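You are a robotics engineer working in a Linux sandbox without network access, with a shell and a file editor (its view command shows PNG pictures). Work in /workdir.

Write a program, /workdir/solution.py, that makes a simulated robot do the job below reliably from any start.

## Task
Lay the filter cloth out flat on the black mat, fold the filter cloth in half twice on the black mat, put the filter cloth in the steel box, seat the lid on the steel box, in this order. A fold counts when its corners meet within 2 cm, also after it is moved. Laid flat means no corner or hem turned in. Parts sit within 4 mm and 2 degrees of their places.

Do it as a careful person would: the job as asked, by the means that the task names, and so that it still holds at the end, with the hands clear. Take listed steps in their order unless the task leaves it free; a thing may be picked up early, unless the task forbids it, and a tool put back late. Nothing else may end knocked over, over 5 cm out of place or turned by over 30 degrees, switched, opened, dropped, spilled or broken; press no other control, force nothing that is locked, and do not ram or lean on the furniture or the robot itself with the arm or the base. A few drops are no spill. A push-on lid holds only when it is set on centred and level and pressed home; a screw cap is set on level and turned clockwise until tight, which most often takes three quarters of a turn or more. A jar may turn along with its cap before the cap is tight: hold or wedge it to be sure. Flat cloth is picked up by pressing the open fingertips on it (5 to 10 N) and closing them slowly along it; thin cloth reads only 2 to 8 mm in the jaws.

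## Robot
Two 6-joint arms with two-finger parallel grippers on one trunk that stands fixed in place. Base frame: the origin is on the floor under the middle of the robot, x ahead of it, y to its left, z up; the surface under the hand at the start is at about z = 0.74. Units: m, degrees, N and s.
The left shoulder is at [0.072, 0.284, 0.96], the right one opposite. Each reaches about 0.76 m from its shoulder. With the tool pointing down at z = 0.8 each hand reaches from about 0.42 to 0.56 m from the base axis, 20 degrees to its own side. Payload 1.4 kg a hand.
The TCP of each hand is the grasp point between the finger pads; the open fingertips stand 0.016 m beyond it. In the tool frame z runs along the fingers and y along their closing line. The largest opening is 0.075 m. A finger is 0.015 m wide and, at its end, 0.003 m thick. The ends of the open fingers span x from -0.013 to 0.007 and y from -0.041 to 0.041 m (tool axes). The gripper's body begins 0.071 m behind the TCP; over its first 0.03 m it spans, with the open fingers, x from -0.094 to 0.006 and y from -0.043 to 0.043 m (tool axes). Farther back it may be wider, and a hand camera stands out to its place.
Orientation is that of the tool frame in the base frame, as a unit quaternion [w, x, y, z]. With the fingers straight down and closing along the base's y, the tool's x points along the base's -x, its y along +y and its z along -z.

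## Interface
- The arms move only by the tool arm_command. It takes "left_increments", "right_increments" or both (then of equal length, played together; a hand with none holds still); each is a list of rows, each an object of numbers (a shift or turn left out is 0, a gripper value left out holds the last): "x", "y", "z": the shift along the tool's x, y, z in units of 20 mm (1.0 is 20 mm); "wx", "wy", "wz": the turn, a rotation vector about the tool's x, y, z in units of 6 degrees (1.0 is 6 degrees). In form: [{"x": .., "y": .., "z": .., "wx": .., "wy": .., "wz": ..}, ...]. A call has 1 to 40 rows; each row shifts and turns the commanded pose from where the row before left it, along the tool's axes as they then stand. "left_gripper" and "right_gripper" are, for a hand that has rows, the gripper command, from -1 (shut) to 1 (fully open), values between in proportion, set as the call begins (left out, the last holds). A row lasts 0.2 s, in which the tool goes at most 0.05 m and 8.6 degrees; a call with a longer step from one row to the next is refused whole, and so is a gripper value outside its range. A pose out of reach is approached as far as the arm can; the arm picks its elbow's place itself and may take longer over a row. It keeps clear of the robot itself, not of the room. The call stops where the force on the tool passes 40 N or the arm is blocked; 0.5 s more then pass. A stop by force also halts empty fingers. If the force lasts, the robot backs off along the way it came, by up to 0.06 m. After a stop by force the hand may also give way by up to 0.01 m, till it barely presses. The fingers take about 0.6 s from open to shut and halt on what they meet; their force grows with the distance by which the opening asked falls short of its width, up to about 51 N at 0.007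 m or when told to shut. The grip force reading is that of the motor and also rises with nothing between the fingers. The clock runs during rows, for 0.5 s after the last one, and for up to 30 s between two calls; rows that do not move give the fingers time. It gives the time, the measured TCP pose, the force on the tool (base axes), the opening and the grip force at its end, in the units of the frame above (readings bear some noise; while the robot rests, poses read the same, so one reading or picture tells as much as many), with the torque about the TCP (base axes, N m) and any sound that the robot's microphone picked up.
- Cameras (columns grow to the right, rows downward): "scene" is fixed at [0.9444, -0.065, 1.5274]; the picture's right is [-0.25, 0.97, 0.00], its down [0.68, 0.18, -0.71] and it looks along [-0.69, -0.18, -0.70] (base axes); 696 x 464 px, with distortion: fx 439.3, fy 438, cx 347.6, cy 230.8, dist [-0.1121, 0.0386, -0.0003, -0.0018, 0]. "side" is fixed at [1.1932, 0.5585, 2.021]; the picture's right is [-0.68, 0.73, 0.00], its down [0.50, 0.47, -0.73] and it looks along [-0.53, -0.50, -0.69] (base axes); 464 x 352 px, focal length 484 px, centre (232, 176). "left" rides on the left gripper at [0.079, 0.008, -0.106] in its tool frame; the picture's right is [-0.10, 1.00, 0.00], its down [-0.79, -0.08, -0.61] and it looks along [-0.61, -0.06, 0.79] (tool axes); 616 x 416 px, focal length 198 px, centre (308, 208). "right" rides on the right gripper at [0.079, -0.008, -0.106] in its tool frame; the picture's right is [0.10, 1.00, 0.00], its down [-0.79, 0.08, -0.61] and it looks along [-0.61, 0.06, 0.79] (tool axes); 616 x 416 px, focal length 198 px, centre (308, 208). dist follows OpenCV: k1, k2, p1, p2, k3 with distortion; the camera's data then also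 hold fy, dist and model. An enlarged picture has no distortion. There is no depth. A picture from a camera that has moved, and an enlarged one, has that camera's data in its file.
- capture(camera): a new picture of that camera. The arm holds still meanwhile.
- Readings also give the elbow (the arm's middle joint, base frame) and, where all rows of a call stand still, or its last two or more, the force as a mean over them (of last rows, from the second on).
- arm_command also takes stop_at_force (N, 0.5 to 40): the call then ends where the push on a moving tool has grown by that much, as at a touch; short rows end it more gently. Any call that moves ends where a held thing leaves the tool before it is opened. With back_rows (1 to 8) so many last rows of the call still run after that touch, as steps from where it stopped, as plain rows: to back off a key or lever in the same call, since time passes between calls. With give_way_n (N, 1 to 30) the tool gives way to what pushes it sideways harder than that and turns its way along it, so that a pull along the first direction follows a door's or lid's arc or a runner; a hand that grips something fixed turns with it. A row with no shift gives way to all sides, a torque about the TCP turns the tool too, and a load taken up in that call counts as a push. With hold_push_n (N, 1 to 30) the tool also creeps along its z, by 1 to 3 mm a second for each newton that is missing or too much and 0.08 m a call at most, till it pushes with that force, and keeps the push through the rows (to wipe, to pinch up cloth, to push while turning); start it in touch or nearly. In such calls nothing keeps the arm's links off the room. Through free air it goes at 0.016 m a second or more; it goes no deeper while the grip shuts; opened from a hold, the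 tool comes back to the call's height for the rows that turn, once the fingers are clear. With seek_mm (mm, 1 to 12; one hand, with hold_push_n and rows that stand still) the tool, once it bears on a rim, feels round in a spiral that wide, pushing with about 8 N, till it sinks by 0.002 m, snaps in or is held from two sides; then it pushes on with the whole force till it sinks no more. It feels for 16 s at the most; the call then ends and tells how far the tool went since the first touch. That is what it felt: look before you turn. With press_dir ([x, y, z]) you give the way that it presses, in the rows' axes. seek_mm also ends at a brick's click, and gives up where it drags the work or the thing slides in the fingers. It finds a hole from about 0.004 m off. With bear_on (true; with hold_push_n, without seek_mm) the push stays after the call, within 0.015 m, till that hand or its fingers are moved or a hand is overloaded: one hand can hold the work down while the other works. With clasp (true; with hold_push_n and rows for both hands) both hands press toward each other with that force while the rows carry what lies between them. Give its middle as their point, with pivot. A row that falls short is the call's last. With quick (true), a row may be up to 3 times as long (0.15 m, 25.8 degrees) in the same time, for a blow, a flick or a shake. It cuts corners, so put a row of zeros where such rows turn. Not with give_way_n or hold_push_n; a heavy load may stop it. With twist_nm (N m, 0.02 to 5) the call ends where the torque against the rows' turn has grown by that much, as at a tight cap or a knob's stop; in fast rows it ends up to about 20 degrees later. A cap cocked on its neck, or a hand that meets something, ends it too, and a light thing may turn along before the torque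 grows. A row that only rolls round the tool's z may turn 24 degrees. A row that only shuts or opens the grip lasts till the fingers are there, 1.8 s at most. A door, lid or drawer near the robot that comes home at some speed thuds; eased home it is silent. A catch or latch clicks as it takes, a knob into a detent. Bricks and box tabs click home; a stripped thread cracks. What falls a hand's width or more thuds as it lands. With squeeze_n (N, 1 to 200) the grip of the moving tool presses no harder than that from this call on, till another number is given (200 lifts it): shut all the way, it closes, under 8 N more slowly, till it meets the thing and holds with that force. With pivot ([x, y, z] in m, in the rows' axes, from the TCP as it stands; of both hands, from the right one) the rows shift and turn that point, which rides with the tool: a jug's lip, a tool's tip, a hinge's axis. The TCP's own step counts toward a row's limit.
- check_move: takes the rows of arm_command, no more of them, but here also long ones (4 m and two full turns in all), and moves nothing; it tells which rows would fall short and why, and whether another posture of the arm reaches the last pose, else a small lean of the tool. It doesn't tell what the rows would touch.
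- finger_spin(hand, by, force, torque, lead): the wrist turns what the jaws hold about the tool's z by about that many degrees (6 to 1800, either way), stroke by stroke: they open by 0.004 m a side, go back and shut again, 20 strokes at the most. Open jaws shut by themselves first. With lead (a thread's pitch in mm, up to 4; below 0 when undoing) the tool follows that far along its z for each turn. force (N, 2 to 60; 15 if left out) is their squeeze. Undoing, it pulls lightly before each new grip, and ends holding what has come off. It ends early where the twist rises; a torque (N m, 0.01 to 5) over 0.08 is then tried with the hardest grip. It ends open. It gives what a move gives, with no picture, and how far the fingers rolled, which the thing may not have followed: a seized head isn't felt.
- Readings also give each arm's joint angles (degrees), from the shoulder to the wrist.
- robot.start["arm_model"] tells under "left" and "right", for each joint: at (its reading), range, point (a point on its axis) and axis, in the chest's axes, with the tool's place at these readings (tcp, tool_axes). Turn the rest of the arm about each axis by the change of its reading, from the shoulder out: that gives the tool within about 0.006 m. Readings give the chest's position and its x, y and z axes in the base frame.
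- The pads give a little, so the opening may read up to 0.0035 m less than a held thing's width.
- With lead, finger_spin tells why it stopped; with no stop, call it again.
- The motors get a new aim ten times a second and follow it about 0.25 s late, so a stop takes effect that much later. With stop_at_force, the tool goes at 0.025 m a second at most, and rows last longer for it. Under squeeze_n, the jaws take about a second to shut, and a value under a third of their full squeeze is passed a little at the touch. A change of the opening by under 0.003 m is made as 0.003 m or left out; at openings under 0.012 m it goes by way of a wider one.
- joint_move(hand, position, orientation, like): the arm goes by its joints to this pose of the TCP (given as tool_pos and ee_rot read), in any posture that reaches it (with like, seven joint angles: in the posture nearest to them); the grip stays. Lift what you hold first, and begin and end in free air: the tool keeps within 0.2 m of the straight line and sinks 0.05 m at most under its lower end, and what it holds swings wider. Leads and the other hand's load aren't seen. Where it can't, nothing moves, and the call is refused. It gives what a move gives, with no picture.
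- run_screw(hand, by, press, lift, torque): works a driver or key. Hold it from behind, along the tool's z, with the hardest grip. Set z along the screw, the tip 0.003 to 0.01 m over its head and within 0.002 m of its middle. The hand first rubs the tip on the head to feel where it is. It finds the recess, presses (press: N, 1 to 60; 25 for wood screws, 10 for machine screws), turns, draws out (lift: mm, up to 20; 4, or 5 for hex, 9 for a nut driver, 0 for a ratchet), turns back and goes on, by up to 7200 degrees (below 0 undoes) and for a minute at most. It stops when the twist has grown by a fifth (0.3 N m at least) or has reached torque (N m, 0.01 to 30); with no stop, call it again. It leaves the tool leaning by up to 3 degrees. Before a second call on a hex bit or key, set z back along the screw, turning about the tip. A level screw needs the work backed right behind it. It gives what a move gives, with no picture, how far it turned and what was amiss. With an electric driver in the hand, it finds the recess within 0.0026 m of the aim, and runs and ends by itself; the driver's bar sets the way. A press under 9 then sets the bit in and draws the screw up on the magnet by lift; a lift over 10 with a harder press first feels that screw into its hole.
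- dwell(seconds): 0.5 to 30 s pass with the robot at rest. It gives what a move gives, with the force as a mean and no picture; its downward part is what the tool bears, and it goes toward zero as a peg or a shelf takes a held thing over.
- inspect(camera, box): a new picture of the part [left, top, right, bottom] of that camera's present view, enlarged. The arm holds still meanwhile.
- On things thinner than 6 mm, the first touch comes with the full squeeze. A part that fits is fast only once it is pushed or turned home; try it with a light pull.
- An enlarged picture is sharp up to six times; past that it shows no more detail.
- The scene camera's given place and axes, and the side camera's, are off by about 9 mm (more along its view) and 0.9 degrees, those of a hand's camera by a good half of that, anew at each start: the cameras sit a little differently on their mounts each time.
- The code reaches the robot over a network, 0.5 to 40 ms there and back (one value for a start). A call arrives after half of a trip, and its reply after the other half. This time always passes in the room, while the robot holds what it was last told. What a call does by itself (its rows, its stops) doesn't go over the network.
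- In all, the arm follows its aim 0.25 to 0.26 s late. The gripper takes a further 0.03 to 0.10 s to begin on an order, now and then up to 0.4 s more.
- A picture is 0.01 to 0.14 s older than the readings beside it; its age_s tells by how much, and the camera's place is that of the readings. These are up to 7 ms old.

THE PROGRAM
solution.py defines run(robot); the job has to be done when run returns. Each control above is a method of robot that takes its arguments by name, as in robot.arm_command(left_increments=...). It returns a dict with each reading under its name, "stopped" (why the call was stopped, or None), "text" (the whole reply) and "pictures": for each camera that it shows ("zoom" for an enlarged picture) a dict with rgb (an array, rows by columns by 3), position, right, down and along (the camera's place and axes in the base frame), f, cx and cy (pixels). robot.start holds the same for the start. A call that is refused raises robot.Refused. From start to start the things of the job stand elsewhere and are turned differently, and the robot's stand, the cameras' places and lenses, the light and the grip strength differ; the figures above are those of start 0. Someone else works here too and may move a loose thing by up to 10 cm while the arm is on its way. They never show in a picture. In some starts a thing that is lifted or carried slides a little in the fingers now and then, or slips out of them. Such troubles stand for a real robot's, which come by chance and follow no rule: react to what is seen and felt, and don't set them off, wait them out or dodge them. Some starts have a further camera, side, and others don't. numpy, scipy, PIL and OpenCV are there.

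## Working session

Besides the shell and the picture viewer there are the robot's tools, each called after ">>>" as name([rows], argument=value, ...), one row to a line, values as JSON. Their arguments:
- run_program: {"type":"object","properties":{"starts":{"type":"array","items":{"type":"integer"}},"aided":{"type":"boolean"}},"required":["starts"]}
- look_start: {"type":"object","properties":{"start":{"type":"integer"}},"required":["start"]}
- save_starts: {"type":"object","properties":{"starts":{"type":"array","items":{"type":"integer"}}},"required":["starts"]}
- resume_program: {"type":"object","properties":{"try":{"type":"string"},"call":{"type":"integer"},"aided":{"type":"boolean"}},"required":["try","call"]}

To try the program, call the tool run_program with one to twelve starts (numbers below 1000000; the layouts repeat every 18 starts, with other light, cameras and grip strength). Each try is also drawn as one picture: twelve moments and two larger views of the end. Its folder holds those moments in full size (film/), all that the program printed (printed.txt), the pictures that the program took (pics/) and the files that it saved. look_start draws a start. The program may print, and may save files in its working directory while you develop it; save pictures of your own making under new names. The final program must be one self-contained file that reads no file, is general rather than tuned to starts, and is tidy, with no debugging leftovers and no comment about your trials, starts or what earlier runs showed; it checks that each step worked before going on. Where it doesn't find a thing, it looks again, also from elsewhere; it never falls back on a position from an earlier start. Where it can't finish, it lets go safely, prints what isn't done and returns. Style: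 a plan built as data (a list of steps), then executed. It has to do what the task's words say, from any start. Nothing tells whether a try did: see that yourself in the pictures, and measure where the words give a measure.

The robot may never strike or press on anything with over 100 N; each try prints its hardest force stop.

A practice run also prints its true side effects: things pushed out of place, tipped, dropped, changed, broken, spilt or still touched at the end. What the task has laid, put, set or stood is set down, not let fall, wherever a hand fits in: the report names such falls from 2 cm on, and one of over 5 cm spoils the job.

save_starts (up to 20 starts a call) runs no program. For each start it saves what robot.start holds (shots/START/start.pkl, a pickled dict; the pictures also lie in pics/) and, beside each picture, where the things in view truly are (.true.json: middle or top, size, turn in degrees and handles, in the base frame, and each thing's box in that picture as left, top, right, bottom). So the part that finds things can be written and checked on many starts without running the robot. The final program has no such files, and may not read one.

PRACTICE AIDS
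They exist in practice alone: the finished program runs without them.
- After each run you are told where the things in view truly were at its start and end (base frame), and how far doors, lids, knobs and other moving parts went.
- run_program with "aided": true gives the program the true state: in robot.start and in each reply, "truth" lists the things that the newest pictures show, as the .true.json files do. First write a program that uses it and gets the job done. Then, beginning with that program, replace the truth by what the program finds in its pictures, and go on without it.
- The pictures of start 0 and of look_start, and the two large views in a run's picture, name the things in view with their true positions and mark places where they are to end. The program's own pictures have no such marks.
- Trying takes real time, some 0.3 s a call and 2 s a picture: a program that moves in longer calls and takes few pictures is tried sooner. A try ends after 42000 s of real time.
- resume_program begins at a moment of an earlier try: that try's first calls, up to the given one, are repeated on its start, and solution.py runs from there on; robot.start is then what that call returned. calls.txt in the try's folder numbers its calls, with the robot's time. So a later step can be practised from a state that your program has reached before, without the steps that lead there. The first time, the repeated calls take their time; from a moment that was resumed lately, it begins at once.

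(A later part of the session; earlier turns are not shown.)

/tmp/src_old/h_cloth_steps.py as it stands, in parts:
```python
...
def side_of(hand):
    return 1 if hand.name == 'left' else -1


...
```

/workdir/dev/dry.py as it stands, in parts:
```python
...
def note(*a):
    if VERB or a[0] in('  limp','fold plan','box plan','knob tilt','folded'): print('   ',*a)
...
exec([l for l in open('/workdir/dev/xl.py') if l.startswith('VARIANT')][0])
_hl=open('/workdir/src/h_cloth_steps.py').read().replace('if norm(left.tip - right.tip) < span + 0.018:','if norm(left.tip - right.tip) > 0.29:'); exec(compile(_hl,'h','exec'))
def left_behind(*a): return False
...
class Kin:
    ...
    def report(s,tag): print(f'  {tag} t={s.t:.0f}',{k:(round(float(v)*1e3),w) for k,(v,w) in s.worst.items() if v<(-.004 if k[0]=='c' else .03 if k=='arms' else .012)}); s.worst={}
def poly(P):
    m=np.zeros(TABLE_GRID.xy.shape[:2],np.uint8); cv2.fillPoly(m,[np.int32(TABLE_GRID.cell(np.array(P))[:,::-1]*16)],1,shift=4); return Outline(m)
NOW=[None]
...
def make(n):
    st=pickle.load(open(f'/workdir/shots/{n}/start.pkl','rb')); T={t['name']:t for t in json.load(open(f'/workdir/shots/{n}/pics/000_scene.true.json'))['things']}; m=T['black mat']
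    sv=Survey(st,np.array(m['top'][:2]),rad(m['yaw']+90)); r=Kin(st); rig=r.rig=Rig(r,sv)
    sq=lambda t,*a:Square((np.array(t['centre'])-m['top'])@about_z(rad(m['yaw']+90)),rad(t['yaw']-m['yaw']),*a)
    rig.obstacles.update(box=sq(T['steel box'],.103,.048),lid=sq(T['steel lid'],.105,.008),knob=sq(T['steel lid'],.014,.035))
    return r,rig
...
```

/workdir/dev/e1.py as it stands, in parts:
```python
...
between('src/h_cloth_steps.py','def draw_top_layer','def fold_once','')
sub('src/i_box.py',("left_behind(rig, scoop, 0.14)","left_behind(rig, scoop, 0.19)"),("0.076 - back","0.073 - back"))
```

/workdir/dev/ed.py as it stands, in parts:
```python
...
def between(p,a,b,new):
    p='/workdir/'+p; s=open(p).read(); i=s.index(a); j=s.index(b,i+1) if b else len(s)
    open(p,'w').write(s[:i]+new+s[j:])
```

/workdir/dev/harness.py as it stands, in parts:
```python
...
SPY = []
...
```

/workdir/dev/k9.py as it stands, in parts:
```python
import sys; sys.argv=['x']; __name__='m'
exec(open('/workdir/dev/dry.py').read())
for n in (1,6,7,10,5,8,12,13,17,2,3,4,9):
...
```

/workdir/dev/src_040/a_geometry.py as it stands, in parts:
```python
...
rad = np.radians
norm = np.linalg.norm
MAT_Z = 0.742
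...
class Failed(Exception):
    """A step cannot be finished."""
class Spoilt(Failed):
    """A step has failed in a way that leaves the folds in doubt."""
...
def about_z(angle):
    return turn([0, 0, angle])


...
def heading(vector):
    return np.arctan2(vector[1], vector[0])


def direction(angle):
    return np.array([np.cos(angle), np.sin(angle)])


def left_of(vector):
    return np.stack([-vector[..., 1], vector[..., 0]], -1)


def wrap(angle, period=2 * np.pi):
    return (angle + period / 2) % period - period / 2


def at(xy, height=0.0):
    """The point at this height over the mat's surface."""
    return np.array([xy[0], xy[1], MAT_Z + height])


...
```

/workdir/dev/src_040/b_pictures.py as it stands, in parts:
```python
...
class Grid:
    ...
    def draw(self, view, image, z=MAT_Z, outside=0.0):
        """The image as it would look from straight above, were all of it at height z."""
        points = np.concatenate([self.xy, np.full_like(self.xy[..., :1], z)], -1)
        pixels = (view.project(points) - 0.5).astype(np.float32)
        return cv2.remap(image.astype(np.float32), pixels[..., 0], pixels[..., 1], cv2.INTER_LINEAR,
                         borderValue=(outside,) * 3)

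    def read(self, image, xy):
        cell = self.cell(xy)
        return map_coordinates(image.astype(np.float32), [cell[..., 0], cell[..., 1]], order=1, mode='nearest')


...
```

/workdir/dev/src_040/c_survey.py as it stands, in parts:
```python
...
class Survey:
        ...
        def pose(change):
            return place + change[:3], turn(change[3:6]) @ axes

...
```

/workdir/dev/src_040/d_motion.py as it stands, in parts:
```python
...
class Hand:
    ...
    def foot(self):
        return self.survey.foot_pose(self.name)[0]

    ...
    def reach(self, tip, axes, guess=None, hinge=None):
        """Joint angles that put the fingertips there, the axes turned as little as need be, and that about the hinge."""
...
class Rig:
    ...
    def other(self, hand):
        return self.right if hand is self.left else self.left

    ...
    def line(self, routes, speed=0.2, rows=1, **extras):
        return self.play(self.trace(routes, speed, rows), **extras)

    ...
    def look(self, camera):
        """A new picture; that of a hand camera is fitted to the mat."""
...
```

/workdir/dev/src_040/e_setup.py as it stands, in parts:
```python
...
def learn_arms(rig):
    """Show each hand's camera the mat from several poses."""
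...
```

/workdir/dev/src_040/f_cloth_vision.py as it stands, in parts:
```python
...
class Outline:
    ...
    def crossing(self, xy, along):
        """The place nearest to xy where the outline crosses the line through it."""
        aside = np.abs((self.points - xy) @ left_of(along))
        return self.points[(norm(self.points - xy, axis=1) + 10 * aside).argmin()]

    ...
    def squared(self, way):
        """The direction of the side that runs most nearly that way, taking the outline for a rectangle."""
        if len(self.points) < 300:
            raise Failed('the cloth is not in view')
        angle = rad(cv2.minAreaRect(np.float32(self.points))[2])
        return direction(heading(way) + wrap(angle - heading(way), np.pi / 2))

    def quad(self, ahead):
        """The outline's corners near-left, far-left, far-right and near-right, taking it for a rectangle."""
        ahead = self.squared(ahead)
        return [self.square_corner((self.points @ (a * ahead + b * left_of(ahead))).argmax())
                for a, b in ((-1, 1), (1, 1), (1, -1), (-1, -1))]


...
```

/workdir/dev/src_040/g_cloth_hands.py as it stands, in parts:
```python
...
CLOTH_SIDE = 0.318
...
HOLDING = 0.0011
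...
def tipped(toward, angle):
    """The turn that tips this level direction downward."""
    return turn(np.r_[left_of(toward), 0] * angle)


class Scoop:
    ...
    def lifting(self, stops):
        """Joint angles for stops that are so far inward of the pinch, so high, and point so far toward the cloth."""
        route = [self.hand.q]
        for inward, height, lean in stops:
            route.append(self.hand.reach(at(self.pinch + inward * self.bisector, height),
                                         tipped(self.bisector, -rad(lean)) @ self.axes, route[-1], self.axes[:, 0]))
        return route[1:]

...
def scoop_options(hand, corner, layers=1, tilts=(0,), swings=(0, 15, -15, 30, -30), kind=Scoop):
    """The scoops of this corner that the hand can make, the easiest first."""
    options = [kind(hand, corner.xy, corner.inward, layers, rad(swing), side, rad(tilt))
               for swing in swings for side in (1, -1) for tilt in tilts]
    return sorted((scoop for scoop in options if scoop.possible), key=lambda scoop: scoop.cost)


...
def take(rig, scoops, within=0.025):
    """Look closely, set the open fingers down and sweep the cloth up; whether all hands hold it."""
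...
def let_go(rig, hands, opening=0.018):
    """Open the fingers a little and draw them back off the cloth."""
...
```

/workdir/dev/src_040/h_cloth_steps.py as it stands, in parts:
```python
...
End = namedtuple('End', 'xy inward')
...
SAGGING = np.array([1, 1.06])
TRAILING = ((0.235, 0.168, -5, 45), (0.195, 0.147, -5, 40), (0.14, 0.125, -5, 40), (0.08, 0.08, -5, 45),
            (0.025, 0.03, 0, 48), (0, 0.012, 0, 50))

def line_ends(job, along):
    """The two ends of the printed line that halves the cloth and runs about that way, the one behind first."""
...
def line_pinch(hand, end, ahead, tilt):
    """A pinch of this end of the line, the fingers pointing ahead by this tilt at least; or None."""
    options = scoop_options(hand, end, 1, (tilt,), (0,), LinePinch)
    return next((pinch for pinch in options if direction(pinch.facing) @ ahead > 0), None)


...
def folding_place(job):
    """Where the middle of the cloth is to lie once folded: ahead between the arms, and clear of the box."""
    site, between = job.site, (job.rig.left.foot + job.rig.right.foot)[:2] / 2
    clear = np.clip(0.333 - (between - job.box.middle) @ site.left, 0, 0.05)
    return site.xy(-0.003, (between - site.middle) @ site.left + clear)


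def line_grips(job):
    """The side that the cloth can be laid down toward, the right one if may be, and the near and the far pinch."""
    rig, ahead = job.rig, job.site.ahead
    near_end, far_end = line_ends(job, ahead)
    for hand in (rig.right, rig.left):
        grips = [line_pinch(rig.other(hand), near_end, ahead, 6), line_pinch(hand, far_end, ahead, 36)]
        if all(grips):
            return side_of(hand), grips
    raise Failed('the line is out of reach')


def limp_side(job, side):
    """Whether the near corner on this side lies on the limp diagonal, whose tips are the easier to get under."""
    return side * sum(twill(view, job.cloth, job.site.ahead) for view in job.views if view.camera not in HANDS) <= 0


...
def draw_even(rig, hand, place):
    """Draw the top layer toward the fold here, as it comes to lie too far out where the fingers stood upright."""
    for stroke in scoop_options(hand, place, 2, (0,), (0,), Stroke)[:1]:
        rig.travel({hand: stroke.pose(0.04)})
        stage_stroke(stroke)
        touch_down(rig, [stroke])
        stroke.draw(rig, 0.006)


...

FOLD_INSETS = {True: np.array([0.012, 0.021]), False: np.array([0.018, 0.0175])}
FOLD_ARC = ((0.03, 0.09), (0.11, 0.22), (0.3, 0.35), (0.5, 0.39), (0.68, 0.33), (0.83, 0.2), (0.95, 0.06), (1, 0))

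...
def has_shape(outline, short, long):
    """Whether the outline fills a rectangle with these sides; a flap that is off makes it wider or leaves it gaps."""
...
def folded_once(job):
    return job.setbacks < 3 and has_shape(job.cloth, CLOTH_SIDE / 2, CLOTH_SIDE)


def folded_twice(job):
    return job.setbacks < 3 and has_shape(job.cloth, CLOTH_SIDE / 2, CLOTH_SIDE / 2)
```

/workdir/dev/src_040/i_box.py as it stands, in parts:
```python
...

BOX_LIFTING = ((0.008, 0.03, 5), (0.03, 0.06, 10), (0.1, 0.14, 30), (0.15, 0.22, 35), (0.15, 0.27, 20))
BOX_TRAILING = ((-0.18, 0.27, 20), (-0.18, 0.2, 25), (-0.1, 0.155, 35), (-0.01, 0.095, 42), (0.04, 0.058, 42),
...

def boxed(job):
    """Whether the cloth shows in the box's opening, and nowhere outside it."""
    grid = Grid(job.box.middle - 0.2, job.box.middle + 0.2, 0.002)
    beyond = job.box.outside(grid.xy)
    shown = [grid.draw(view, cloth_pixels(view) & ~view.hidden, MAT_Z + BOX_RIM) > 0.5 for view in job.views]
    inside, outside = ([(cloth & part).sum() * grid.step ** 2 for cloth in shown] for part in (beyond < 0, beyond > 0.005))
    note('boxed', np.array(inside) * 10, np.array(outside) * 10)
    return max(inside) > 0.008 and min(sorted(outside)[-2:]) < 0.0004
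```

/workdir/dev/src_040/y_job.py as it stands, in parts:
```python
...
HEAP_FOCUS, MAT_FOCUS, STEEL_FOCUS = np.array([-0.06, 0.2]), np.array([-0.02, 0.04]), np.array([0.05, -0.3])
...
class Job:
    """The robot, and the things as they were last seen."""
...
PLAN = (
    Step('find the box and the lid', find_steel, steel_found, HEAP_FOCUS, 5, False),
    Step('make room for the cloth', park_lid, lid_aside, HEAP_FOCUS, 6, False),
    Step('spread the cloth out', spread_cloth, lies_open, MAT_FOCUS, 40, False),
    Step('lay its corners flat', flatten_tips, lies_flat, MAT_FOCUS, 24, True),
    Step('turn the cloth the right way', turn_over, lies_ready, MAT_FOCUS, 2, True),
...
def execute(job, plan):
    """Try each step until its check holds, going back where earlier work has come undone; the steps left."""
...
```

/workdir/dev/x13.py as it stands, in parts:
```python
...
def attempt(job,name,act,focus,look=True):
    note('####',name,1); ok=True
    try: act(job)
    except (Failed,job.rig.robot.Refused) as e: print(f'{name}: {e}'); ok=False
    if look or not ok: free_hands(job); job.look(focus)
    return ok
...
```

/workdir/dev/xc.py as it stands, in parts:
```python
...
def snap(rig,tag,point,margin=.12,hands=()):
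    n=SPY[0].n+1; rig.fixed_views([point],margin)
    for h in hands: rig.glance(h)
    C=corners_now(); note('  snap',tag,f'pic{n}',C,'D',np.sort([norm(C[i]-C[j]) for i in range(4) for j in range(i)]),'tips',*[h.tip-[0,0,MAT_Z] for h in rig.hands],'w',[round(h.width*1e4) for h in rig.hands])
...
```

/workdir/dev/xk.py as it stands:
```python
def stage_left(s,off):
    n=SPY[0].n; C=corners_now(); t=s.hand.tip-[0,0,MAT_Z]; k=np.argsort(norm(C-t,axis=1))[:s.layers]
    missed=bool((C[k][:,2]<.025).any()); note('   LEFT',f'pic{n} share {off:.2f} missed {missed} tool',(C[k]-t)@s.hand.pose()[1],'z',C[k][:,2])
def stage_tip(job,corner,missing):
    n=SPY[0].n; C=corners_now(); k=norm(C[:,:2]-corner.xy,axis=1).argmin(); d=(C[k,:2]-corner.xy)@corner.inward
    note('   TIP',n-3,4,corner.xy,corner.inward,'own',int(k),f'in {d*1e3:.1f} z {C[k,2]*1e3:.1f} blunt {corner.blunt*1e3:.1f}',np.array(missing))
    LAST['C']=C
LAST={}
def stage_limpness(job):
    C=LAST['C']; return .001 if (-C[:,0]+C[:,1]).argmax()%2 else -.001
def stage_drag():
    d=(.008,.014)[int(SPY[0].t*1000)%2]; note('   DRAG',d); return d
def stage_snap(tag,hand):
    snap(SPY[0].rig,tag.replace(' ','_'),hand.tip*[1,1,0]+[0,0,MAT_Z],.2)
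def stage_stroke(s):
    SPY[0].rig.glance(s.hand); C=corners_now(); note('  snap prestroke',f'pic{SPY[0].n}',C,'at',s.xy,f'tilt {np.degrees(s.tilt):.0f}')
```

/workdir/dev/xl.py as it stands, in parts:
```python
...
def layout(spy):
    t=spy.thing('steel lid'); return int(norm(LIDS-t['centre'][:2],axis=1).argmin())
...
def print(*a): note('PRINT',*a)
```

```bash
cd /workdir; python3 - <<'E'
import sys; sys.path.insert(0,'dev'); from ed import *
h='src/h_cloth_steps.py'
between(h,'def line_grips(job):','def limp_side(','''def line_grips(job):
    """The side that the cloth is best laid down toward, and the near and the far pinch for that."""
    rig, ahead, place = job.rig, job.site.ahead, folding_place(job)
    near_end, far_end = line_ends(job, ahead)
    plans = []
    for hand in rig.hands:
        grips = [line_pinch(rig.other(hand), near_end, ahead, 6), line_pinch(hand, far_end, ahead, 36)]
        cost = norm(far_end.xy - hand.foot[:2]) + 2 * norm(place - hand.foot[:2]) - 10 * limp_side(job, side_of(hand))
        plans += [(cost, side_of(hand), grips)] if all(grips) else []
    if not plans:
        raise Failed('the line is out of reach')
    return min(plans, key=lambda plan: plan[0])[1:]


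''')
sub(h,('''TRAILING = ((0.235, 0.168, -5, 45), (0.195, 0.147, -5, 40), (0.14, 0.125, -5, 40), (0.08, 0.08, -5, 45),
            (0.025, 0.03, 0, 48), (0, 0.012, 0, 50))''','''TRAILING = ((0.255, 0.164, -5, 45), (0.23, 0.148, -5, 42), (0.175, 0.135, -5, 40), (0.12, 0.113, -5, 40),
            (0.072, 0.08, -5, 45), (0.025, 0.03, 0, 48), (0, 0.012, 0, 50))'''),
 ('stroke.draw(rig, 0.006)','stroke.draw(rig, 0.007)'),
 ('{True: np.array([0.012, 0.021]), False: np.array([0.018, 0.0175])}','{True: np.array([0.0145, 0.02]), False: np.array([0.0195, 0.0175])}'),
 ('FOLD_ARC = ((0.03, 0.09), (0.11, 0.22),','FOLD_ARC = ((0.045, 0.075), (0.12, 0.21),'))
between('src/i_box.py','BOX_LIFTING =','def boxed(','''HEM_GRIP = 0.07
BOX_LIFTING = ((0.006, 0.03, 0), (0.03, 0.065, 0), (0.08, 0.125, 10), (0.12, 0.2, 15), (0.12, 0.225, 15))
BOX_TRAILING = ((0.125, 0.225, 15), (0.125, 0.145, 15), (0.07, 0.118, 15), (0.025, 0.07, 15), (0.002, 0.035, 15),
                (0, 0.016, 10))


def lift_packet(job):
    """Scoop up the four near hems, clear of their corners, and hang the folded cloth by them."""
    rig, hand, ahead = job.rig, job.rig.right, job.cloth.squared(job.site.ahead)
    loose = job.cloth.quad(ahead)[0 if job.hem_side > 0 else 3]
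    hem = End(job.cloth.crossing(loose.xy - job.hem_side * HEM_GRIP * left_of(ahead), ahead), ahead)
    options = [scoop for scoop in scoop_options(hand, hem, 4, (0,), (0,), EdgeScoop)
               if direction(scoop.facing) @ job.site.left > 0]
    if not options:
        raise Failed('the folded cloth is out of reach')
    scoop = options[0]
    if not take(rig, [scoop], 0.015):
        raise Failed('the folded cloth cannot be taken')
    stage_fold('taken', [scoop])
    route = scoop.lifting(BOX_LIFTING)
    lifted = rig.line({hand: route[:2]}, speed=0.1)
    stage_fold('lifted', [scoop])
    if not lifted or not rig.line({hand: route[2:]}, speed=0.14) or hand.width < HOLDING:
        raise Spoilt('the cloth was lost on the way')
    stage_fold('hanging', [scoop])
    return scoop


def lay_packet(job, scoop, middle, yaw):
    """Lay the hanging cloth down, turned by this much from how it lay, with its middle there."""
    rig, hand, spin = job.rig, scoop.hand, about_z(yaw)
    end = middle + spin[:2, :2] @ (scoop.pinch - job.cloth.middle)
    behind, route = spin[:2, :2] @ scoop.bisector, [hand.q]
    for back, height, lean in BOX_TRAILING:
        route.append(hand.reach(at(end + back * behind, height), tipped(behind, -rad(lean)) @ spin @ scoop.axes,
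                                route[-1], np.r_[left_of(behind), 0]))
    if not rig.line({hand: route[1:]}, speed=0.13) or hand.width < HOLDING:
        raise Spoilt('the cloth was lost on the way')
    stage_fold('laid', [scoop])
    let_go(rig, [hand], 0.025)


def box_cloth(job):
    """Carry the folded cloth over by its near hems and lay it square in the box."""
    scoop = lift_packet(job)
    lay_packet(job, scoop, job.box.middle, wrap(job.box.yaw - heading(scoop.bisector), np.pi / 2) - np.pi / 2)


''')
E
cp dev/xk.py dev/x26.py; cat >> dev/x26.py <<'E'
def stage_fold(tag,scoops):
    rig=SPY[0].rig; p=np.mean([s.hand.tip for s in scoops],0)
    if len(scoops)==2: return snap(rig,tag,p*[1,1,0]+[0,0,MAT_Z+.03],.2,[s.hand for s in scoops])
    s=scoops[0]; c=p*[1,1,0]+[0,0,max(p[2]-.07,MAT_Z+.02)]
    snap(rig,tag,c,.15,[s.hand])
def first_trial(job):
    lay_packet(job,lift_packet(job),job.cloth.middle,0.)
def experiment(spy,rig,resumed):
    global TIME_LIMIT,HEM_GRIP
    TIME_LIMIT=470; learn_arms(rig); job=Job(rig)
    left=execute(job,PLAN[:7])
    if left and job.hem_side and folded_once(job): TIME_LIMIT=520; left=execute(job,PLAN[5:7])
    if left: return note('LEFT UNDONE',[s.name for s in left])
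    grips=((.05,.095),(.095,.05))[layout(spy)%2]
    HEM_GRIP=grips[0]; note('   GRIP',HEM_GRIP); attempt(job,'put first',first_trial,MAT_FOCUS); note('folded',folded_twice(job))
    HEM_GRIP=grips[1]; note('   GRIP',HEM_GRIP)
    if has_shape(job.cloth,.175,.175): attempt(job,'put second',box_cloth,STEEL_FOCUS)
    else: return note('LEFT UNDONE shape')
    note('boxed',boxed(job))
    if rig.time<480: TIME_LIMIT=rig.time+30; note('LEFT UNDONE',[s.name for s in execute(job,PLAN[8:])])
E
cat > dev/dry22.py <<'E'
import sys; A=sys.argv[1:]; sys.argv=['x']; __name__='m'
exec(open('/workdir/dev/dry.py').read())
def stage_fold(tag,scoops):
    h=scoops[0].hand; t,A=h.pose(); print('   ',tag,(t-[0,0,MAT_Z]).round(3),'z',A[:,2].round(2),'y',A[:,1].round(2),'q',np.degrees(h.q).round())
for n in map(int,A):
  for side,HEM_GRIP in ((1,.05),(-1,.05)):
    r,rig=make(n); job=Job(rig); job.box,job.lid=rig.obstacles['box'],rig.obstacles['lid']; job.hem_side=side; c=folding_place(job)-[CLOTH_SIDE/2,0]
    job.cloth=NOW[0]=poly(c+np.array([(0,-.081),(.16,-.081),(.16,.081),(0,.081)])); job.look(MAT_FOCUS); r.report(str(n))
    lay_packet(job,lift_packet(job),job.cloth.middle,0.); job.look(MAT_FOCUS); r.report('first')
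    box_cloth(job); job.look(STEEL_FOCUS); r.report('second')
E
python3 dev/dry22.py 1 2 9 | cut -c1-200; python3 dev/dry.py 1 2 6 8 9 | cut -c1-250
```

```text
  1 t=3 {}
    taken [-0.075  0.099  0.016] z [ 0.35 -0.   -0.94] y [-0.94 -0.   -0.35] q [ 58.  47.  90.  32. -17.  33.]
    lifted [-0.045  0.099  0.065] z [-0. -0. -1.] y [-1.  0.  0.] q [49. 58. 53. 68.  0. 41.]
    hanging [0.045 0.099 0.225] z [ 0.49  0.02 -0.87] y [-0.87 -0.   -0.49] q [ 49.  49.  39.  70. -21.  46.]
    laid [-0.075  0.099  0.016] z [ 0.17 -0.   -0.98] y [-0.98 -0.   -0.17] q [55. 50. 80. 43. -8. 36.]
  first t=31 {}
    taken [-0.075  0.099  0.016] z [ 0.35 -0.   -0.94] y [-0.94 -0.   -0.35] q [ 58.  47.  90.  32. -17.  33.]
    lifted [-0.045  0.099  0.065] z [-0. -0. -1.] y [-1.  0.  0.] q [49. 58. 53. 68.  0. 41.]
    hanging [0.045 0.099 0.225] z [ 0.49  0.02 -0.87] y [-0.87 -0.   -0.49] q [ 49.  49.  39.  70. -21.  46.]
    laid [-0.071 -0.29   0.016] z [-0.   -0.17 -0.98] y [-0.    0.98 -0.17] q [ -5.  31. 115.  33. -10.   5.]
  second t=64 {}
  1 t=3 {}
    taken [-0.075  0.039  0.016] z [ 0.35 -0.   -0.94] y [-0.94 -0.   -0.35] q [ 54.  38. 107.  23. -16.  38.]
    lifted [-0.045  0.039  0.065] z [-0. -0. -1.] y [-1.  0.  0.] q [44. 46. 76. 58. -0. 46.]
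    hanging [0.045 0.039 0.225] z [ 0.31  0.   -0.95] y [-0.95 -0.   -0.31] q [ 41.  47.  39.  79. -12.  51.]
    laid [-0.075  0.039  0.016] z [ 0.17 -0.   -0.98] y [-0.98  0.   -0.17] q [50. 41. 98. 34. -8. 40.]
  first t=32 {}
    taken [-0.075  0.039  0.016] z [ 0.35 -0.   -0.94] y [-0.94 -0.   -0.35] q [ 54.  38. 107.  23. -16.  38.]
    lifted [-0.045  0.039  0.065] z [-0. -0. -1.] y [-1.  0.  0.] q [44. 46. 76. 58.  0. 46.]
    hanging [0.045 0.039 0.225] z [ 0.31  0.   -0.95] y [-0.95 -0.   -0.31] q [ 41.  47.  39.  79. -12.  51.]
    laid [-0.131 -0.29   0.016] z [-0.   -0.17 -0.98] y [-0.    0.98 -0.17] q [ -6.  22. 131.  26. -10.   6.]
  second t=64 {}
  2 t=3 {}
    taken [-0.155  0.099  0.016] z [ 0.35 -0.   -0.94] y [-0.94 -0.   -0.35] q [ 56.  48.  87.  33. -17.  36.]
    lifted [-0.125  0.099  0.065] z [-0. -0. -1.] y [-1.  0.  0.] q [47. 63. 44. 73.  0. 43.]
    hanging [-0.035  0.099  0.225] z [ 0.53  0.03 -0.85] y [-0.85 -0.   -0.53] q [ 48.  50.  39.  67. -22.  48.]
    laid [-0.155  0.099  0.016] z [ 0.17 -0.   -0.98] y [-0.98 -0.   -0.17] q [53. 53. 76. 45. -8. 38.]
  first t=31 {}
    taken [-0.155  0.099  0.016] z [ 0.35 -0.   -0.94] y [-0.94 -0.   -0.35] q [ 56.  48.  87.  33. -17.  36.]
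    lifted [-0.125  0.099  0.065] z [-0. -0. -1.] y [-1.  0.  0.] q [47. 63. 44. 73.  0. 43.]
    hanging [-0.035  0.099  0.225] z [ 0.53  0.03 -0.85] y [-0.85 -0.   -0.53] q [ 48.  50.  39.  67. -22.  48.]
    laid [-0.071 -0.29   0.016] z [-0.   -0.17 -0.98] y [-0.    0.98 -0.17] q [ -4.  49.  83.  48. -10.   4.]
  second t=64 {}
  2 t=3 {}
    taken [-0.156  0.039  0.016] z [ 0.35 -0.   -0.94] y [-0.94 -0.   -0.35] q [ 51.  39. 104.  24. -16.  41.]
    lifted [-0.126  0.038  0.065] z [-0. -0. -1.] y [-1.  0.  0.] q [42. 49. 69. 61. -0. 48.]
    hanging [-0.036  0.039  0.225] z [ 0.37  0.01 -0.93] y [-0.93 -0.   -0.37] q [ 40.  48.  39.  76. -13.  52.]
    laid [-0.156  0.038  0.016] z [ 0.17 -0.   -0.98] y [-0.98  0.   -0.17] q [48. 43. 94. 36. -7. 43.]
  first t=31 {}
    taken [-0.156  0.039  0.016] z [ 0.35 -0.   -0.94] y [-0.94 -0.   -0.35] q [ 51.  39. 104.  24. -16.  41.]
    lifted [-0.126  0.038  0.065] z [-0. -0. -1.] y [-1.  0.  0.] q [42. 49. 69. 61.  0. 48.]
    hanging [-0.036  0.039  0.225] z [ 0.37  0.01 -0.93] y [-0.93 -0.   -0.37] q [ 40.  48.  39.  76. -13.  52.]
    laid [-0.132 -0.289  0.016] z [-0.   -0.17 -0.98] y [-0.    0.98 -0.17] q [ -4.  38. 104.  38. -10.   4.]
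  second t=64 {}
  9 t=3 {}
    taken [-0.155  0.044  0.016] z [ 0.35 -0.   -0.94] y [-0.94  0.   -0.35] q [ 59.  57.  70.  42. -17.  33.]
    lifted [-0.125  0.044  0.065] z [ 0.13  0.02 -0.99] y [-0.99 -0.   -0.13] q [52. 68. 35. 72. -6. 38.]
    hanging [-0.035  0.044  0.225] z [ 0.64  0.07 -0.77] y [-0.77 -0.01 -0.64] q [ 52.  52.  39.  59. -27.  47.]
    laid [-0.155  0.044  0.016] z [ 0.17 -0.   -0.98] y [-0.98 -0.   -0.17] q [56. 62. 57. 55. -8. 35.]
  first t=31 {}
    taken [-0.155  0.044  0.016] z [ 0.35 -0.   -0.94] y [-0.94  0.   -0.35] q [ 59.  57.  70.  42. -17.  33.]
    lifted [-0.125  0.044  0.065] z [ 0.13  0.02 -0.99] y [-0.99 -0.   -0.13] q [52. 68. 35. 72. -6. 38.]
    hanging [-0.035  0.044  0.225] z [ 0.64  0.07 -0.77] y [-0.77 -0.01 -0.64] q [ 52.  52.  39.  59. -27.  47.]
    laid [-0.072 -0.29   0.016] z [-0.   -0.17 -0.98] y [-0.    0.98 -0.17] q [  9.  51.  80.  51. -10.  -9.]
  second t=64 {}
  9 t=3 {}
    taken [-0.155 -0.017  0.016] z [ 0.35 -0.   -0.94] y [-0.94 -0.   -0.35] q [ 55.  46.  91.  30. -17.  37.]
    lifted [-0.125 -0.017  0.065] z [-0. -0. -1.] y [-1.  0.  0.] q [46. 59. 52. 69.  0. 44.]
    hanging [-0.035 -0.017  0.225] z [ 0.49  0.02 -0.87] y [-0.87 -0.   -0.49] q [ 46.  50.  39.  69. -20.  49.]
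    laid [-0.155 -0.017  0.016] z [ 0.17 -0.   -0.98] y [-0.98 -0.   -0.17] q [52. 50. 81. 43. -8. 39.]
  first t=31 {}
    taken [-0.155 -0.017  0.016] z [ 0.35 -0.   -0.94] y [-0.94 -0.   -0.35] q [ 55.  46.  91.  30. -17.  37.]
    lifted [-0.125 -0.017  0.065] z [-0. -0. -1.] y [-1.  0.  0.] q [46. 59. 52. 69.  0. 44.]
    hanging [-0.035 -0.017  0.225] z [ 0.49  0.02 -0.87] y [-0.87 -0.   -0.49] q [ 46.  50.  39.  69. -20.  49.]
    laid [-0.133 -0.29   0.016] z [-0.   -0.17 -0.98] y [-0.    0.98 -0.17] q [ 11.  39. 101.  42. -10. -11.]
  second t=62 {}
1 [0.034 0.03 ]
  start t=3 {}
      limp True False hem 1 plans 1
  fold1 t=74 {}
    fold plan 2.422222222222414 [-0.114  0.131] [-0.109  0.007]
  fold2 t=105 {}
  box t=137 {}
  cpu 5
2 [-0.046  0.03 ]
  start t=3 {}
      limp True False hem 1 plans 1
  fold1 t=74 {}
    fold plan 3.2088888888891622 [-0.194  0.131] [-0.189  0.007]
  fold2 t=104 {}
  box t=137 {}
  cpu 7
6 [0.034 0.012]
  start t=3 {}
    knob tilt 24
  park t=25 {}
  aside True
      limp True False hem -1 plans 1
  fold1 t=92 {}
    fold plan 2.4400000000002064 [-0.109  0.08 ] [-0.114 -0.045]
  fold2 t=123 {}
  box t=155 {}
  cpu 6
8 [-0.016  0.012]
  start t=3 {}
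      limp True False hem -1 plans 1
  fold1 t=70 {}
    fold plan 2.4400000000001505 [-0.158  0.08 ] [-0.163 -0.045]
  fold2 t=100 {}
  box t=132 {}
  cpu 5
9 [-0.046  0.025]
  start t=3 {}
      limp True False hem -1 plans 1
  fold1 t=73 {'arms': (26, 'grip/let_go [ 55.  70.  42.  65.  -5. -54.]')}
    fold plan 3.673378077069639 [-0.189  0.08 ] [-0.194 -0.045]
  fold2 t=105 {}
  box t=137 {}
  cpu 6
```

```bash
cd /workdir; python3 - <<'E'
import sys; sys.path.insert(0,'dev'); from ed import *
sub('src/i_box.py',('((0.006, 0.03, 0), (0.03, 0.065, 0), (0.08, 0.125, 10), (0.12, 0.2, 15), (0.12, 0.225, 15))','((0.006, 0.03, 20), (0.03, 0.065, 20), (0.075, 0.125, 20), (0.105, 0.19, 20), (0.1, 0.22, 20))'),
('''((0.125, 0.225, 15), (0.125, 0.145, 15), (0.07, 0.118, 15), (0.025, 0.07, 15), (0.002, 0.035, 15),
                (0, 0.016, 10))''','''((0.12, 0.22, 15), (0.12, 0.145, 15), (0.068, 0.118, 20), (0.025, 0.07, 20), (0.002, 0.035, 20),
                (0, 0.016, 20))'''))
E
python3 dev/dry22.py 1 9 | grep -v '^    [tlh]' | cut -c1-200; cp -r src dev/src_041; python3 dev/build.py dev/x26.py
```

```text
  1 t=3 {}
  first t=31 {}
  second t=63 {}
  1 t=3 {}
  first t=31 {}
  second t=62 {}
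  9 t=3 {}
  first t=30 {}
  second t=61 {}
  9 t=3 {}
  first t=30 {}
  second t=61 {}
```

>>> run_program(starts=[163,164,166,167,169,170,171,172,174,175,176,178], aided=true)

```text
start 163: the program ran to its end; ended at 322 s after 311 calls; force stops 0; side effects: none; picture: runs/041_start163/film.png
truly, at the start (base frame, m): filter cloth middle [0.336, 0.196, 0.759], its own corners [[0.384, 0.274, 0.742], [0.355, 0.116, 0.743], [0.354, 0.059, 0.743], [0.232, 0.208, 0.741]], 28% lying open; black mat top [0.43, -0.07, 0.742], turned -90.0 degrees; cloth box top [0.33, -0.387, 0.744], turned -90.0 degrees; steel lid middle [0.659, -0.388, 0.757], turned -176.0 degrees; steel box middle [0.33, -0.387, 0.765], turned -90.0 degrees
truly, at the end (base frame, m): filter cloth middle [0.378, -0.004, 0.752], its own corners [[0.329, 0.081, 0.755], [0.325, 0.047, 0.743], [0.324, 0.077, 0.747], [0.332, 0.083, 0.754]], 22% lying open; black mat top [0.43, -0.07, 0.742], turned -90.0 degrees; cloth box top [0.33, -0.387, 0.744], turned -90.0 degrees; steel lid middle [0.659, -0.388, 0.757], turned -176.0 degrees; steel box middle [0.33, -0.387, 0.765], turned -90.0 degrees

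start 164: the program ran to its end; ended at 364 s after 328 calls; force stops 0; side effects: none; picture: runs/041_start164/film.png
truly, at the start (base frame, m): filter cloth middle [0.433, 0.255, 0.755], its own corners [[0.466, 0.332, 0.743], [0.505, 0.214, 0.741], [0.466, 0.142, 0.741], [0.308, 0.277, 0.741]], 27% lying open; black mat top [0.53, -0.07, 0.742], turned -90.0 degrees; cloth box top [0.43, -0.387, 0.744], turned -90.0 degrees; steel lid middle [0.683, -0.403, 0.757], turned -106.0 degrees; steel box middle [0.43, -0.387, 0.765], turned -90.0 degrees
truly, at the end (base frame, m): filter cloth middle [0.39, -0.004, 0.75], its own corners [[0.304, 0.059, 0.742], [0.311, 0.06, 0.743], [0.309, 0.063, 0.747], [0.376, 0.076, 0.743]], 25% lying open; black mat top [0.53, -0.07, 0.742], turned -90.0 degrees; cloth box top [0.43, -0.387, 0.744], turned -90.0 degrees; steel lid middle [0.683, -0.403, 0.757], turned -106.0 degrees; steel box middle [0.43, -0.387, 0.765], turned -90.0 degrees

start 166: the program ran to its end; ended at 494 s after 411 calls; force stops 0; side effects: none; picture: runs/041_start166/film.png
truly, at the start (base frame, m): filter cloth middle [0.426, 0.224, 0.759], its own corners [[0.469, 0.3, 0.742], [0.477, 0.153, 0.749], [0.457, 0.109, 0.743], [0.357, 0.251, 0.741]], 27% lying open; black mat top [0.53, -0.07, 0.742], turned -90.0 degrees; cloth box top [0.43, -0.387, 0.744], turned -90.0 degrees; steel lid middle [0.706, -0.343, 0.758], turned 3.0 degrees; steel box middle [0.43, -0.387, 0.765], turned -90.0 degrees
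truly, at the end (base frame, m): filter cloth middle [0.487, -0.036, 0.744], its own corners [[0.651, 0.121, 0.743], [0.341, 0.119, 0.749], [0.322, -0.192, 0.746], [0.637, -0.191, 0.752]], 99% lying open; black mat top [0.53, -0.07, 0.742], turned -90.0 degrees; cloth box top [0.43, -0.387, 0.744], turned -90.0 degrees; steel lid middle [0.706, -0.343, 0.758], turned 3.0 degrees; steel box middle [0.43, -0.387, 0.765], turned -90.0 degrees

start 167: the program ran to its end; ended at 316 s after 290 calls; force stops 0; side effects: none; picture: runs/041_start167/film.png
truly, at the start (base frame, m): filter cloth middle [0.428, 0.245, 0.755], its own corners [[0.451, 0.319, 0.742], [0.494, 0.209, 0.741], [0.464, 0.128, 0.743], [0.287, 0.281, 0.741]], 29% lying open; black mat top [0.48, -0.02, 0.742], turned -90.0 degrees; cloth box top [0.38, -0.337, 0.744], turned -90.0 degrees; steel lid middle [0.647, -0.348, 0.757], turned 171.0 degrees; steel box middle [0.38, -0.337, 0.765], turned -90.0 degrees
truly, at the end (base frame, m): filter cloth middle [0.377, -0.019, 0.75], its own corners [[0.316, 0.068, 0.747], [0.314, 0.011, 0.743], [0.3, 0.034, 0.743], [0.317, 0.061, 0.756]], 24% lying open; black mat top [0.48, -0.02, 0.742], turned -90.0 degrees; cloth box top [0.38, -0.337, 0.744], turned -90.0 degrees; steel lid middle [0.647, -0.348, 0.757], turned 171.0 degrees; steel box middle [0.38, -0.337, 0.765], turned -90.0 degrees

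start 169: the program ran to its end; ended at 464 s after 459 calls; force stops 0; side effects: none; picture: runs/041_start169/film.png
truly, at the start (base frame, m): filter cloth middle [0.343, 0.367, 0.756], its own corners [[0.364, 0.458, 0.742], [0.421, 0.341, 0.741], [0.404, 0.249, 0.741], [0.205, 0.378, 0.741]], 30% lying open; black mat top [0.43, 0.03, 0.742], turned -90.0 degrees; cloth box top [0.33, -0.287, 0.744], turned -90.0 degrees; steel lid middle [0.623, -0.29, 0.757], turned -103.0 degrees; steel box middle [0.33, -0.287, 0.765], turned -90.0 degrees
truly, at the end (base frame, m): filter cloth middle [0.37, 0.022, 0.751], its own corners [[0.316, 0.105, 0.751], [0.315, 0.095, 0.743], [0.327, 0.081, 0.743], [0.327, 0.062, 0.743]], 23% lying open; black mat top [0.43, 0.03, 0.742], turned -90.0 degrees; cloth box top [0.33, -0.287, 0.744], turned -90.0 degrees; steel lid middle [0.623, -0.29, 0.757], turned -103.0 degrees; steel box middle [0.33, -0.287, 0.765], turned -90.0 degrees

start 170: the program ran to its end; ended at 282 s after 264 calls; force stops 0; side effects: none; picture: runs/041_start170/film.png
truly, at the start (base frame, m): filter cloth middle [0.433, 0.312, 0.757], its own corners [[0.473, 0.395, 0.742], [0.509, 0.26, 0.744], [0.479, 0.2, 0.743], [0.339, 0.329, 0.741]], 28% lying open; black mat top [0.48, 0.03, 0.742], turned -90.0 degrees; cloth box top [0.38, -0.287, 0.744], turned -90.0 degrees; steel lid middle [0.678, -0.251, 0.758], turned -132.0 degrees; steel box middle [0.38, -0.287, 0.765], turned -90.0 degrees
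truly, at the end (base frame, m): filter cloth middle [0.371, 0.041, 0.752], its own corners [[0.292, 0.105, 0.748], [0.302, 0.097, 0.747], [0.3, 0.107, 0.747], [0.297, 0.111, 0.743]], 22% lying open; black mat top [0.48, 0.03, 0.742], turned -90.0 degrees; cloth box top [0.38, -0.287, 0.744], turned -90.0 degrees; steel lid middle [0.678, -0.251, 0.758], turned -132.0 degrees; steel box middle [0.38, -0.287, 0.765], turned -90.0 degrees

start 171: the program ran to its end; ended at 542 s after 535 calls; force stops 0; side effects: none; picture: runs/041_start171/film.png
truly, at the start (base frame, m): filter cloth middle [0.445, 0.262, 0.756], its own corners [[0.444, 0.374, 0.742], [0.499, 0.254, 0.782], [0.543, 0.158, 0.743], [0.38, 0.189, 0.743]], 33% lying open; black mat top [0.53, 0.03, 0.742], turned -90.0 degrees; cloth box top [0.43, -0.287, 0.744], turned -90.0 degrees; steel lid middle [0.73, -0.211, 0.758], turned -68.0 degrees; steel box middle [0.43, -0.287, 0.765], turned -90.0 degrees
truly, at the end (base frame, m): filter cloth middle [0.474, 0.052, 0.744], its own corners [[0.313, -0.017, 0.753], [0.323, -0.003, 0.743], [0.632, -0.027, 0.746], [0.629, -0.018, 0.754]], 50% lying open; black mat top [0.53, 0.03, 0.742], turned -90.0 degrees; cloth box top [0.428, -0.286, 0.744], turned -90.0 degrees; steel lid middle [0.73, -0.211, 0.758], turned -68.0 degrees; steel box middle [0.428, -0.286, 0.765], turned -90.0 degrees

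start 172: the program ran to its end; ended at 311 s after 286 calls; force stops 0; side effects: none; picture: runs/041_start172/film.png
truly, at the start (base frame, m): filter cloth middle [0.313, 0.327, 0.757], its own corners [[0.341, 0.419, 0.743], [0.387, 0.277, 0.741], [0.375, 0.209, 0.743], [0.198, 0.303, 0.741]], 27% lying open; black mat top [0.43, 0.03, 0.742], turned -90.0 degrees; cloth box top [0.33, -0.287, 0.744], turned -90.0 degrees; steel lid middle [0.639, -0.255, 0.758], turned 104.0 degrees; steel box middle [0.33, -0.287, 0.765], turned -90.0 degrees
truly, at the end (base frame, m): filter cloth middle [0.363, 0.045, 0.751], its own corners [[0.273, -0.015, 0.76], [0.269, -0.005, 0.745], [0.279, -0.012, 0.747], [0.297, -0.009, 0.744]], 24% lying open; black mat top [0.43, 0.03, 0.742], turned -90.0 degrees; cloth box top [0.33, -0.287, 0.744], turned -90.0 degrees; steel lid middle [0.639, -0.255, 0.758], turned 104.0 degrees; steel box middle [0.33, -0.287, 0.765], turned -90.0 degrees

start 174: the program ran to its end; ended at 352 s after 317 calls; force stops 0; side effects: none; picture: runs/041_start174/film.png
truly, at the start (base frame, m): filter cloth middle [0.421, 0.213, 0.758], its own corners [[0.411, 0.322, 0.744], [0.511, 0.198, 0.753], [0.506, 0.154, 0.751], [0.361, 0.16, 0.743]], 28% lying open; black mat top [0.48, -0.02, 0.742], turned -90.0 degrees; cloth box top [0.38, -0.337, 0.744], turned -90.0 degrees; steel lid middle [0.667, -0.355, 0.757], turned -13.0 degrees; steel box middle [0.38, -0.337, 0.765], turned -90.0 degrees
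truly, at the end (base frame, m): filter cloth middle [0.38, 0.003, 0.754], its own corners [[0.311, -0.053, 0.743], [0.308, -0.063, 0.749], [0.305, -0.063, 0.75], [0.333, -0.049, 0.744]], 21% lying open; black mat top [0.48, -0.02, 0.742], turned -90.0 degrees; cloth box top [0.38, -0.337, 0.744], turned -90.0 degrees; steel lid middle [0.667, -0.355, 0.757], turned -13.0 degrees; steel box middle [0.38, -0.337, 0.765], turned -90.0 degrees

start 175: the program ran to its end; ended at 580 s after 594 calls; force stops 0; side effects: none; picture: runs/041_start175/film.png
truly, at the start (base frame, m): filter cloth middle [0.429, 0.252, 0.758], its own corners [[0.464, 0.34, 0.743], [0.502, 0.197, 0.741], [0.467, 0.133, 0.743], [0.354, 0.272, 0.741]], 25% lying open; black mat top [0.48, -0.02, 0.742], turned -90.0 degrees; cloth box top [0.38, -0.337, 0.744], turned -90.0 degrees; steel lid middle [0.643, -0.302, 0.758], turned -8.0 degrees; steel box middle [0.38, -0.337, 0.765], turned -90.0 degrees
truly, at the end (base frame, m): filter cloth middle [0.378, -0.019, 0.753], its own corners [[0.326, 0.055, 0.743], [0.33, 0.039, 0.743], [0.329, 0.051, 0.749], [0.322, 0.052, 0.752]], 20% lying open; black mat top [0.48, -0.02, 0.742], turned -90.0 degrees; cloth box top [0.38, -0.337, 0.744], turned -90.0 degrees; steel lid middle [0.643, -0.302, 0.758], turned -8.0 degrees; steel box middle [0.38, -0.337, 0.765], turned -90.0 degrees

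start 176: the program ran to its end; ended at 316 s after 277 calls; force stops 0; side effects: none; picture: runs/041_start176/film.png
truly, at the start (base frame, m): filter cloth middle [0.302, 0.295, 0.757], its own corners [[0.348, 0.389, 0.743], [0.377, 0.239, 0.759], [0.358, 0.192, 0.741], [0.203, 0.298, 0.741]], 29% lying open; black mat top [0.43, -0.07, 0.742], turned -90.0 degrees; cloth box top [0.33, -0.387, 0.744], turned -90.0 degrees; steel lid middle [0.608, -0.395, 0.757], turned 176.0 degrees; steel box middle [0.33, -0.387, 0.765], turned -90.0 degrees
truly, at the end (base frame, m): filter cloth middle [0.374, -0.005, 0.755], its own corners [[0.327, 0.068, 0.751], [0.317, 0.059, 0.756], [0.315, 0.065, 0.757], [0.327, 0.063, 0.75]], 19% lying open; black mat top [0.43, -0.07, 0.742], turned -90.0 degrees; cloth box top [0.33, -0.387, 0.744], turned -90.0 degrees; steel lid middle [0.608, -0.395, 0.757], turned 176.0 degrees; steel box middle [0.33, -0.387, 0.765], turned -90.0 degrees

start 178: the program ran to its end; ended at 494 s after 421 calls; force stops 0; side effects: none; picture: runs/041_start178/film.png
truly, at the start (base frame, m): filter cloth middle [0.434, 0.249, 0.758], its own corners [[0.468, 0.357, 0.743], [0.511, 0.201, 0.761], [0.49, 0.14, 0.741], [0.357, 0.204, 0.741]], 29% lying open; black mat top [0.53, -0.07, 0.742], turned -90.0 degrees; cloth box top [0.43, -0.387, 0.744], turned -90.0 degrees; steel lid middle [0.686, -0.363, 0.758], turned -103.0 degrees; steel box middle [0.43, -0.387, 0.765], turned -90.0 degrees
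truly, at the end (base frame, m): filter cloth middle [0.366, -0.026, 0.749], its own corners [[0.328, 0.159, 0.76], [0.331, 0.138, 0.753], [0.459, -0.15, 0.743], [0.441, -0.119, 0.749]], 35% lying open; black mat top [0.53, -0.07, 0.742], turned -90.0 degrees; cloth box top [0.43, -0.387, 0.744], turned -90.0 degrees; steel lid middle [0.686, -0.363, 0.758], turned -103.0 degrees; steel box middle [0.43, -0.387, 0.765], turned -90.0 degrees
```

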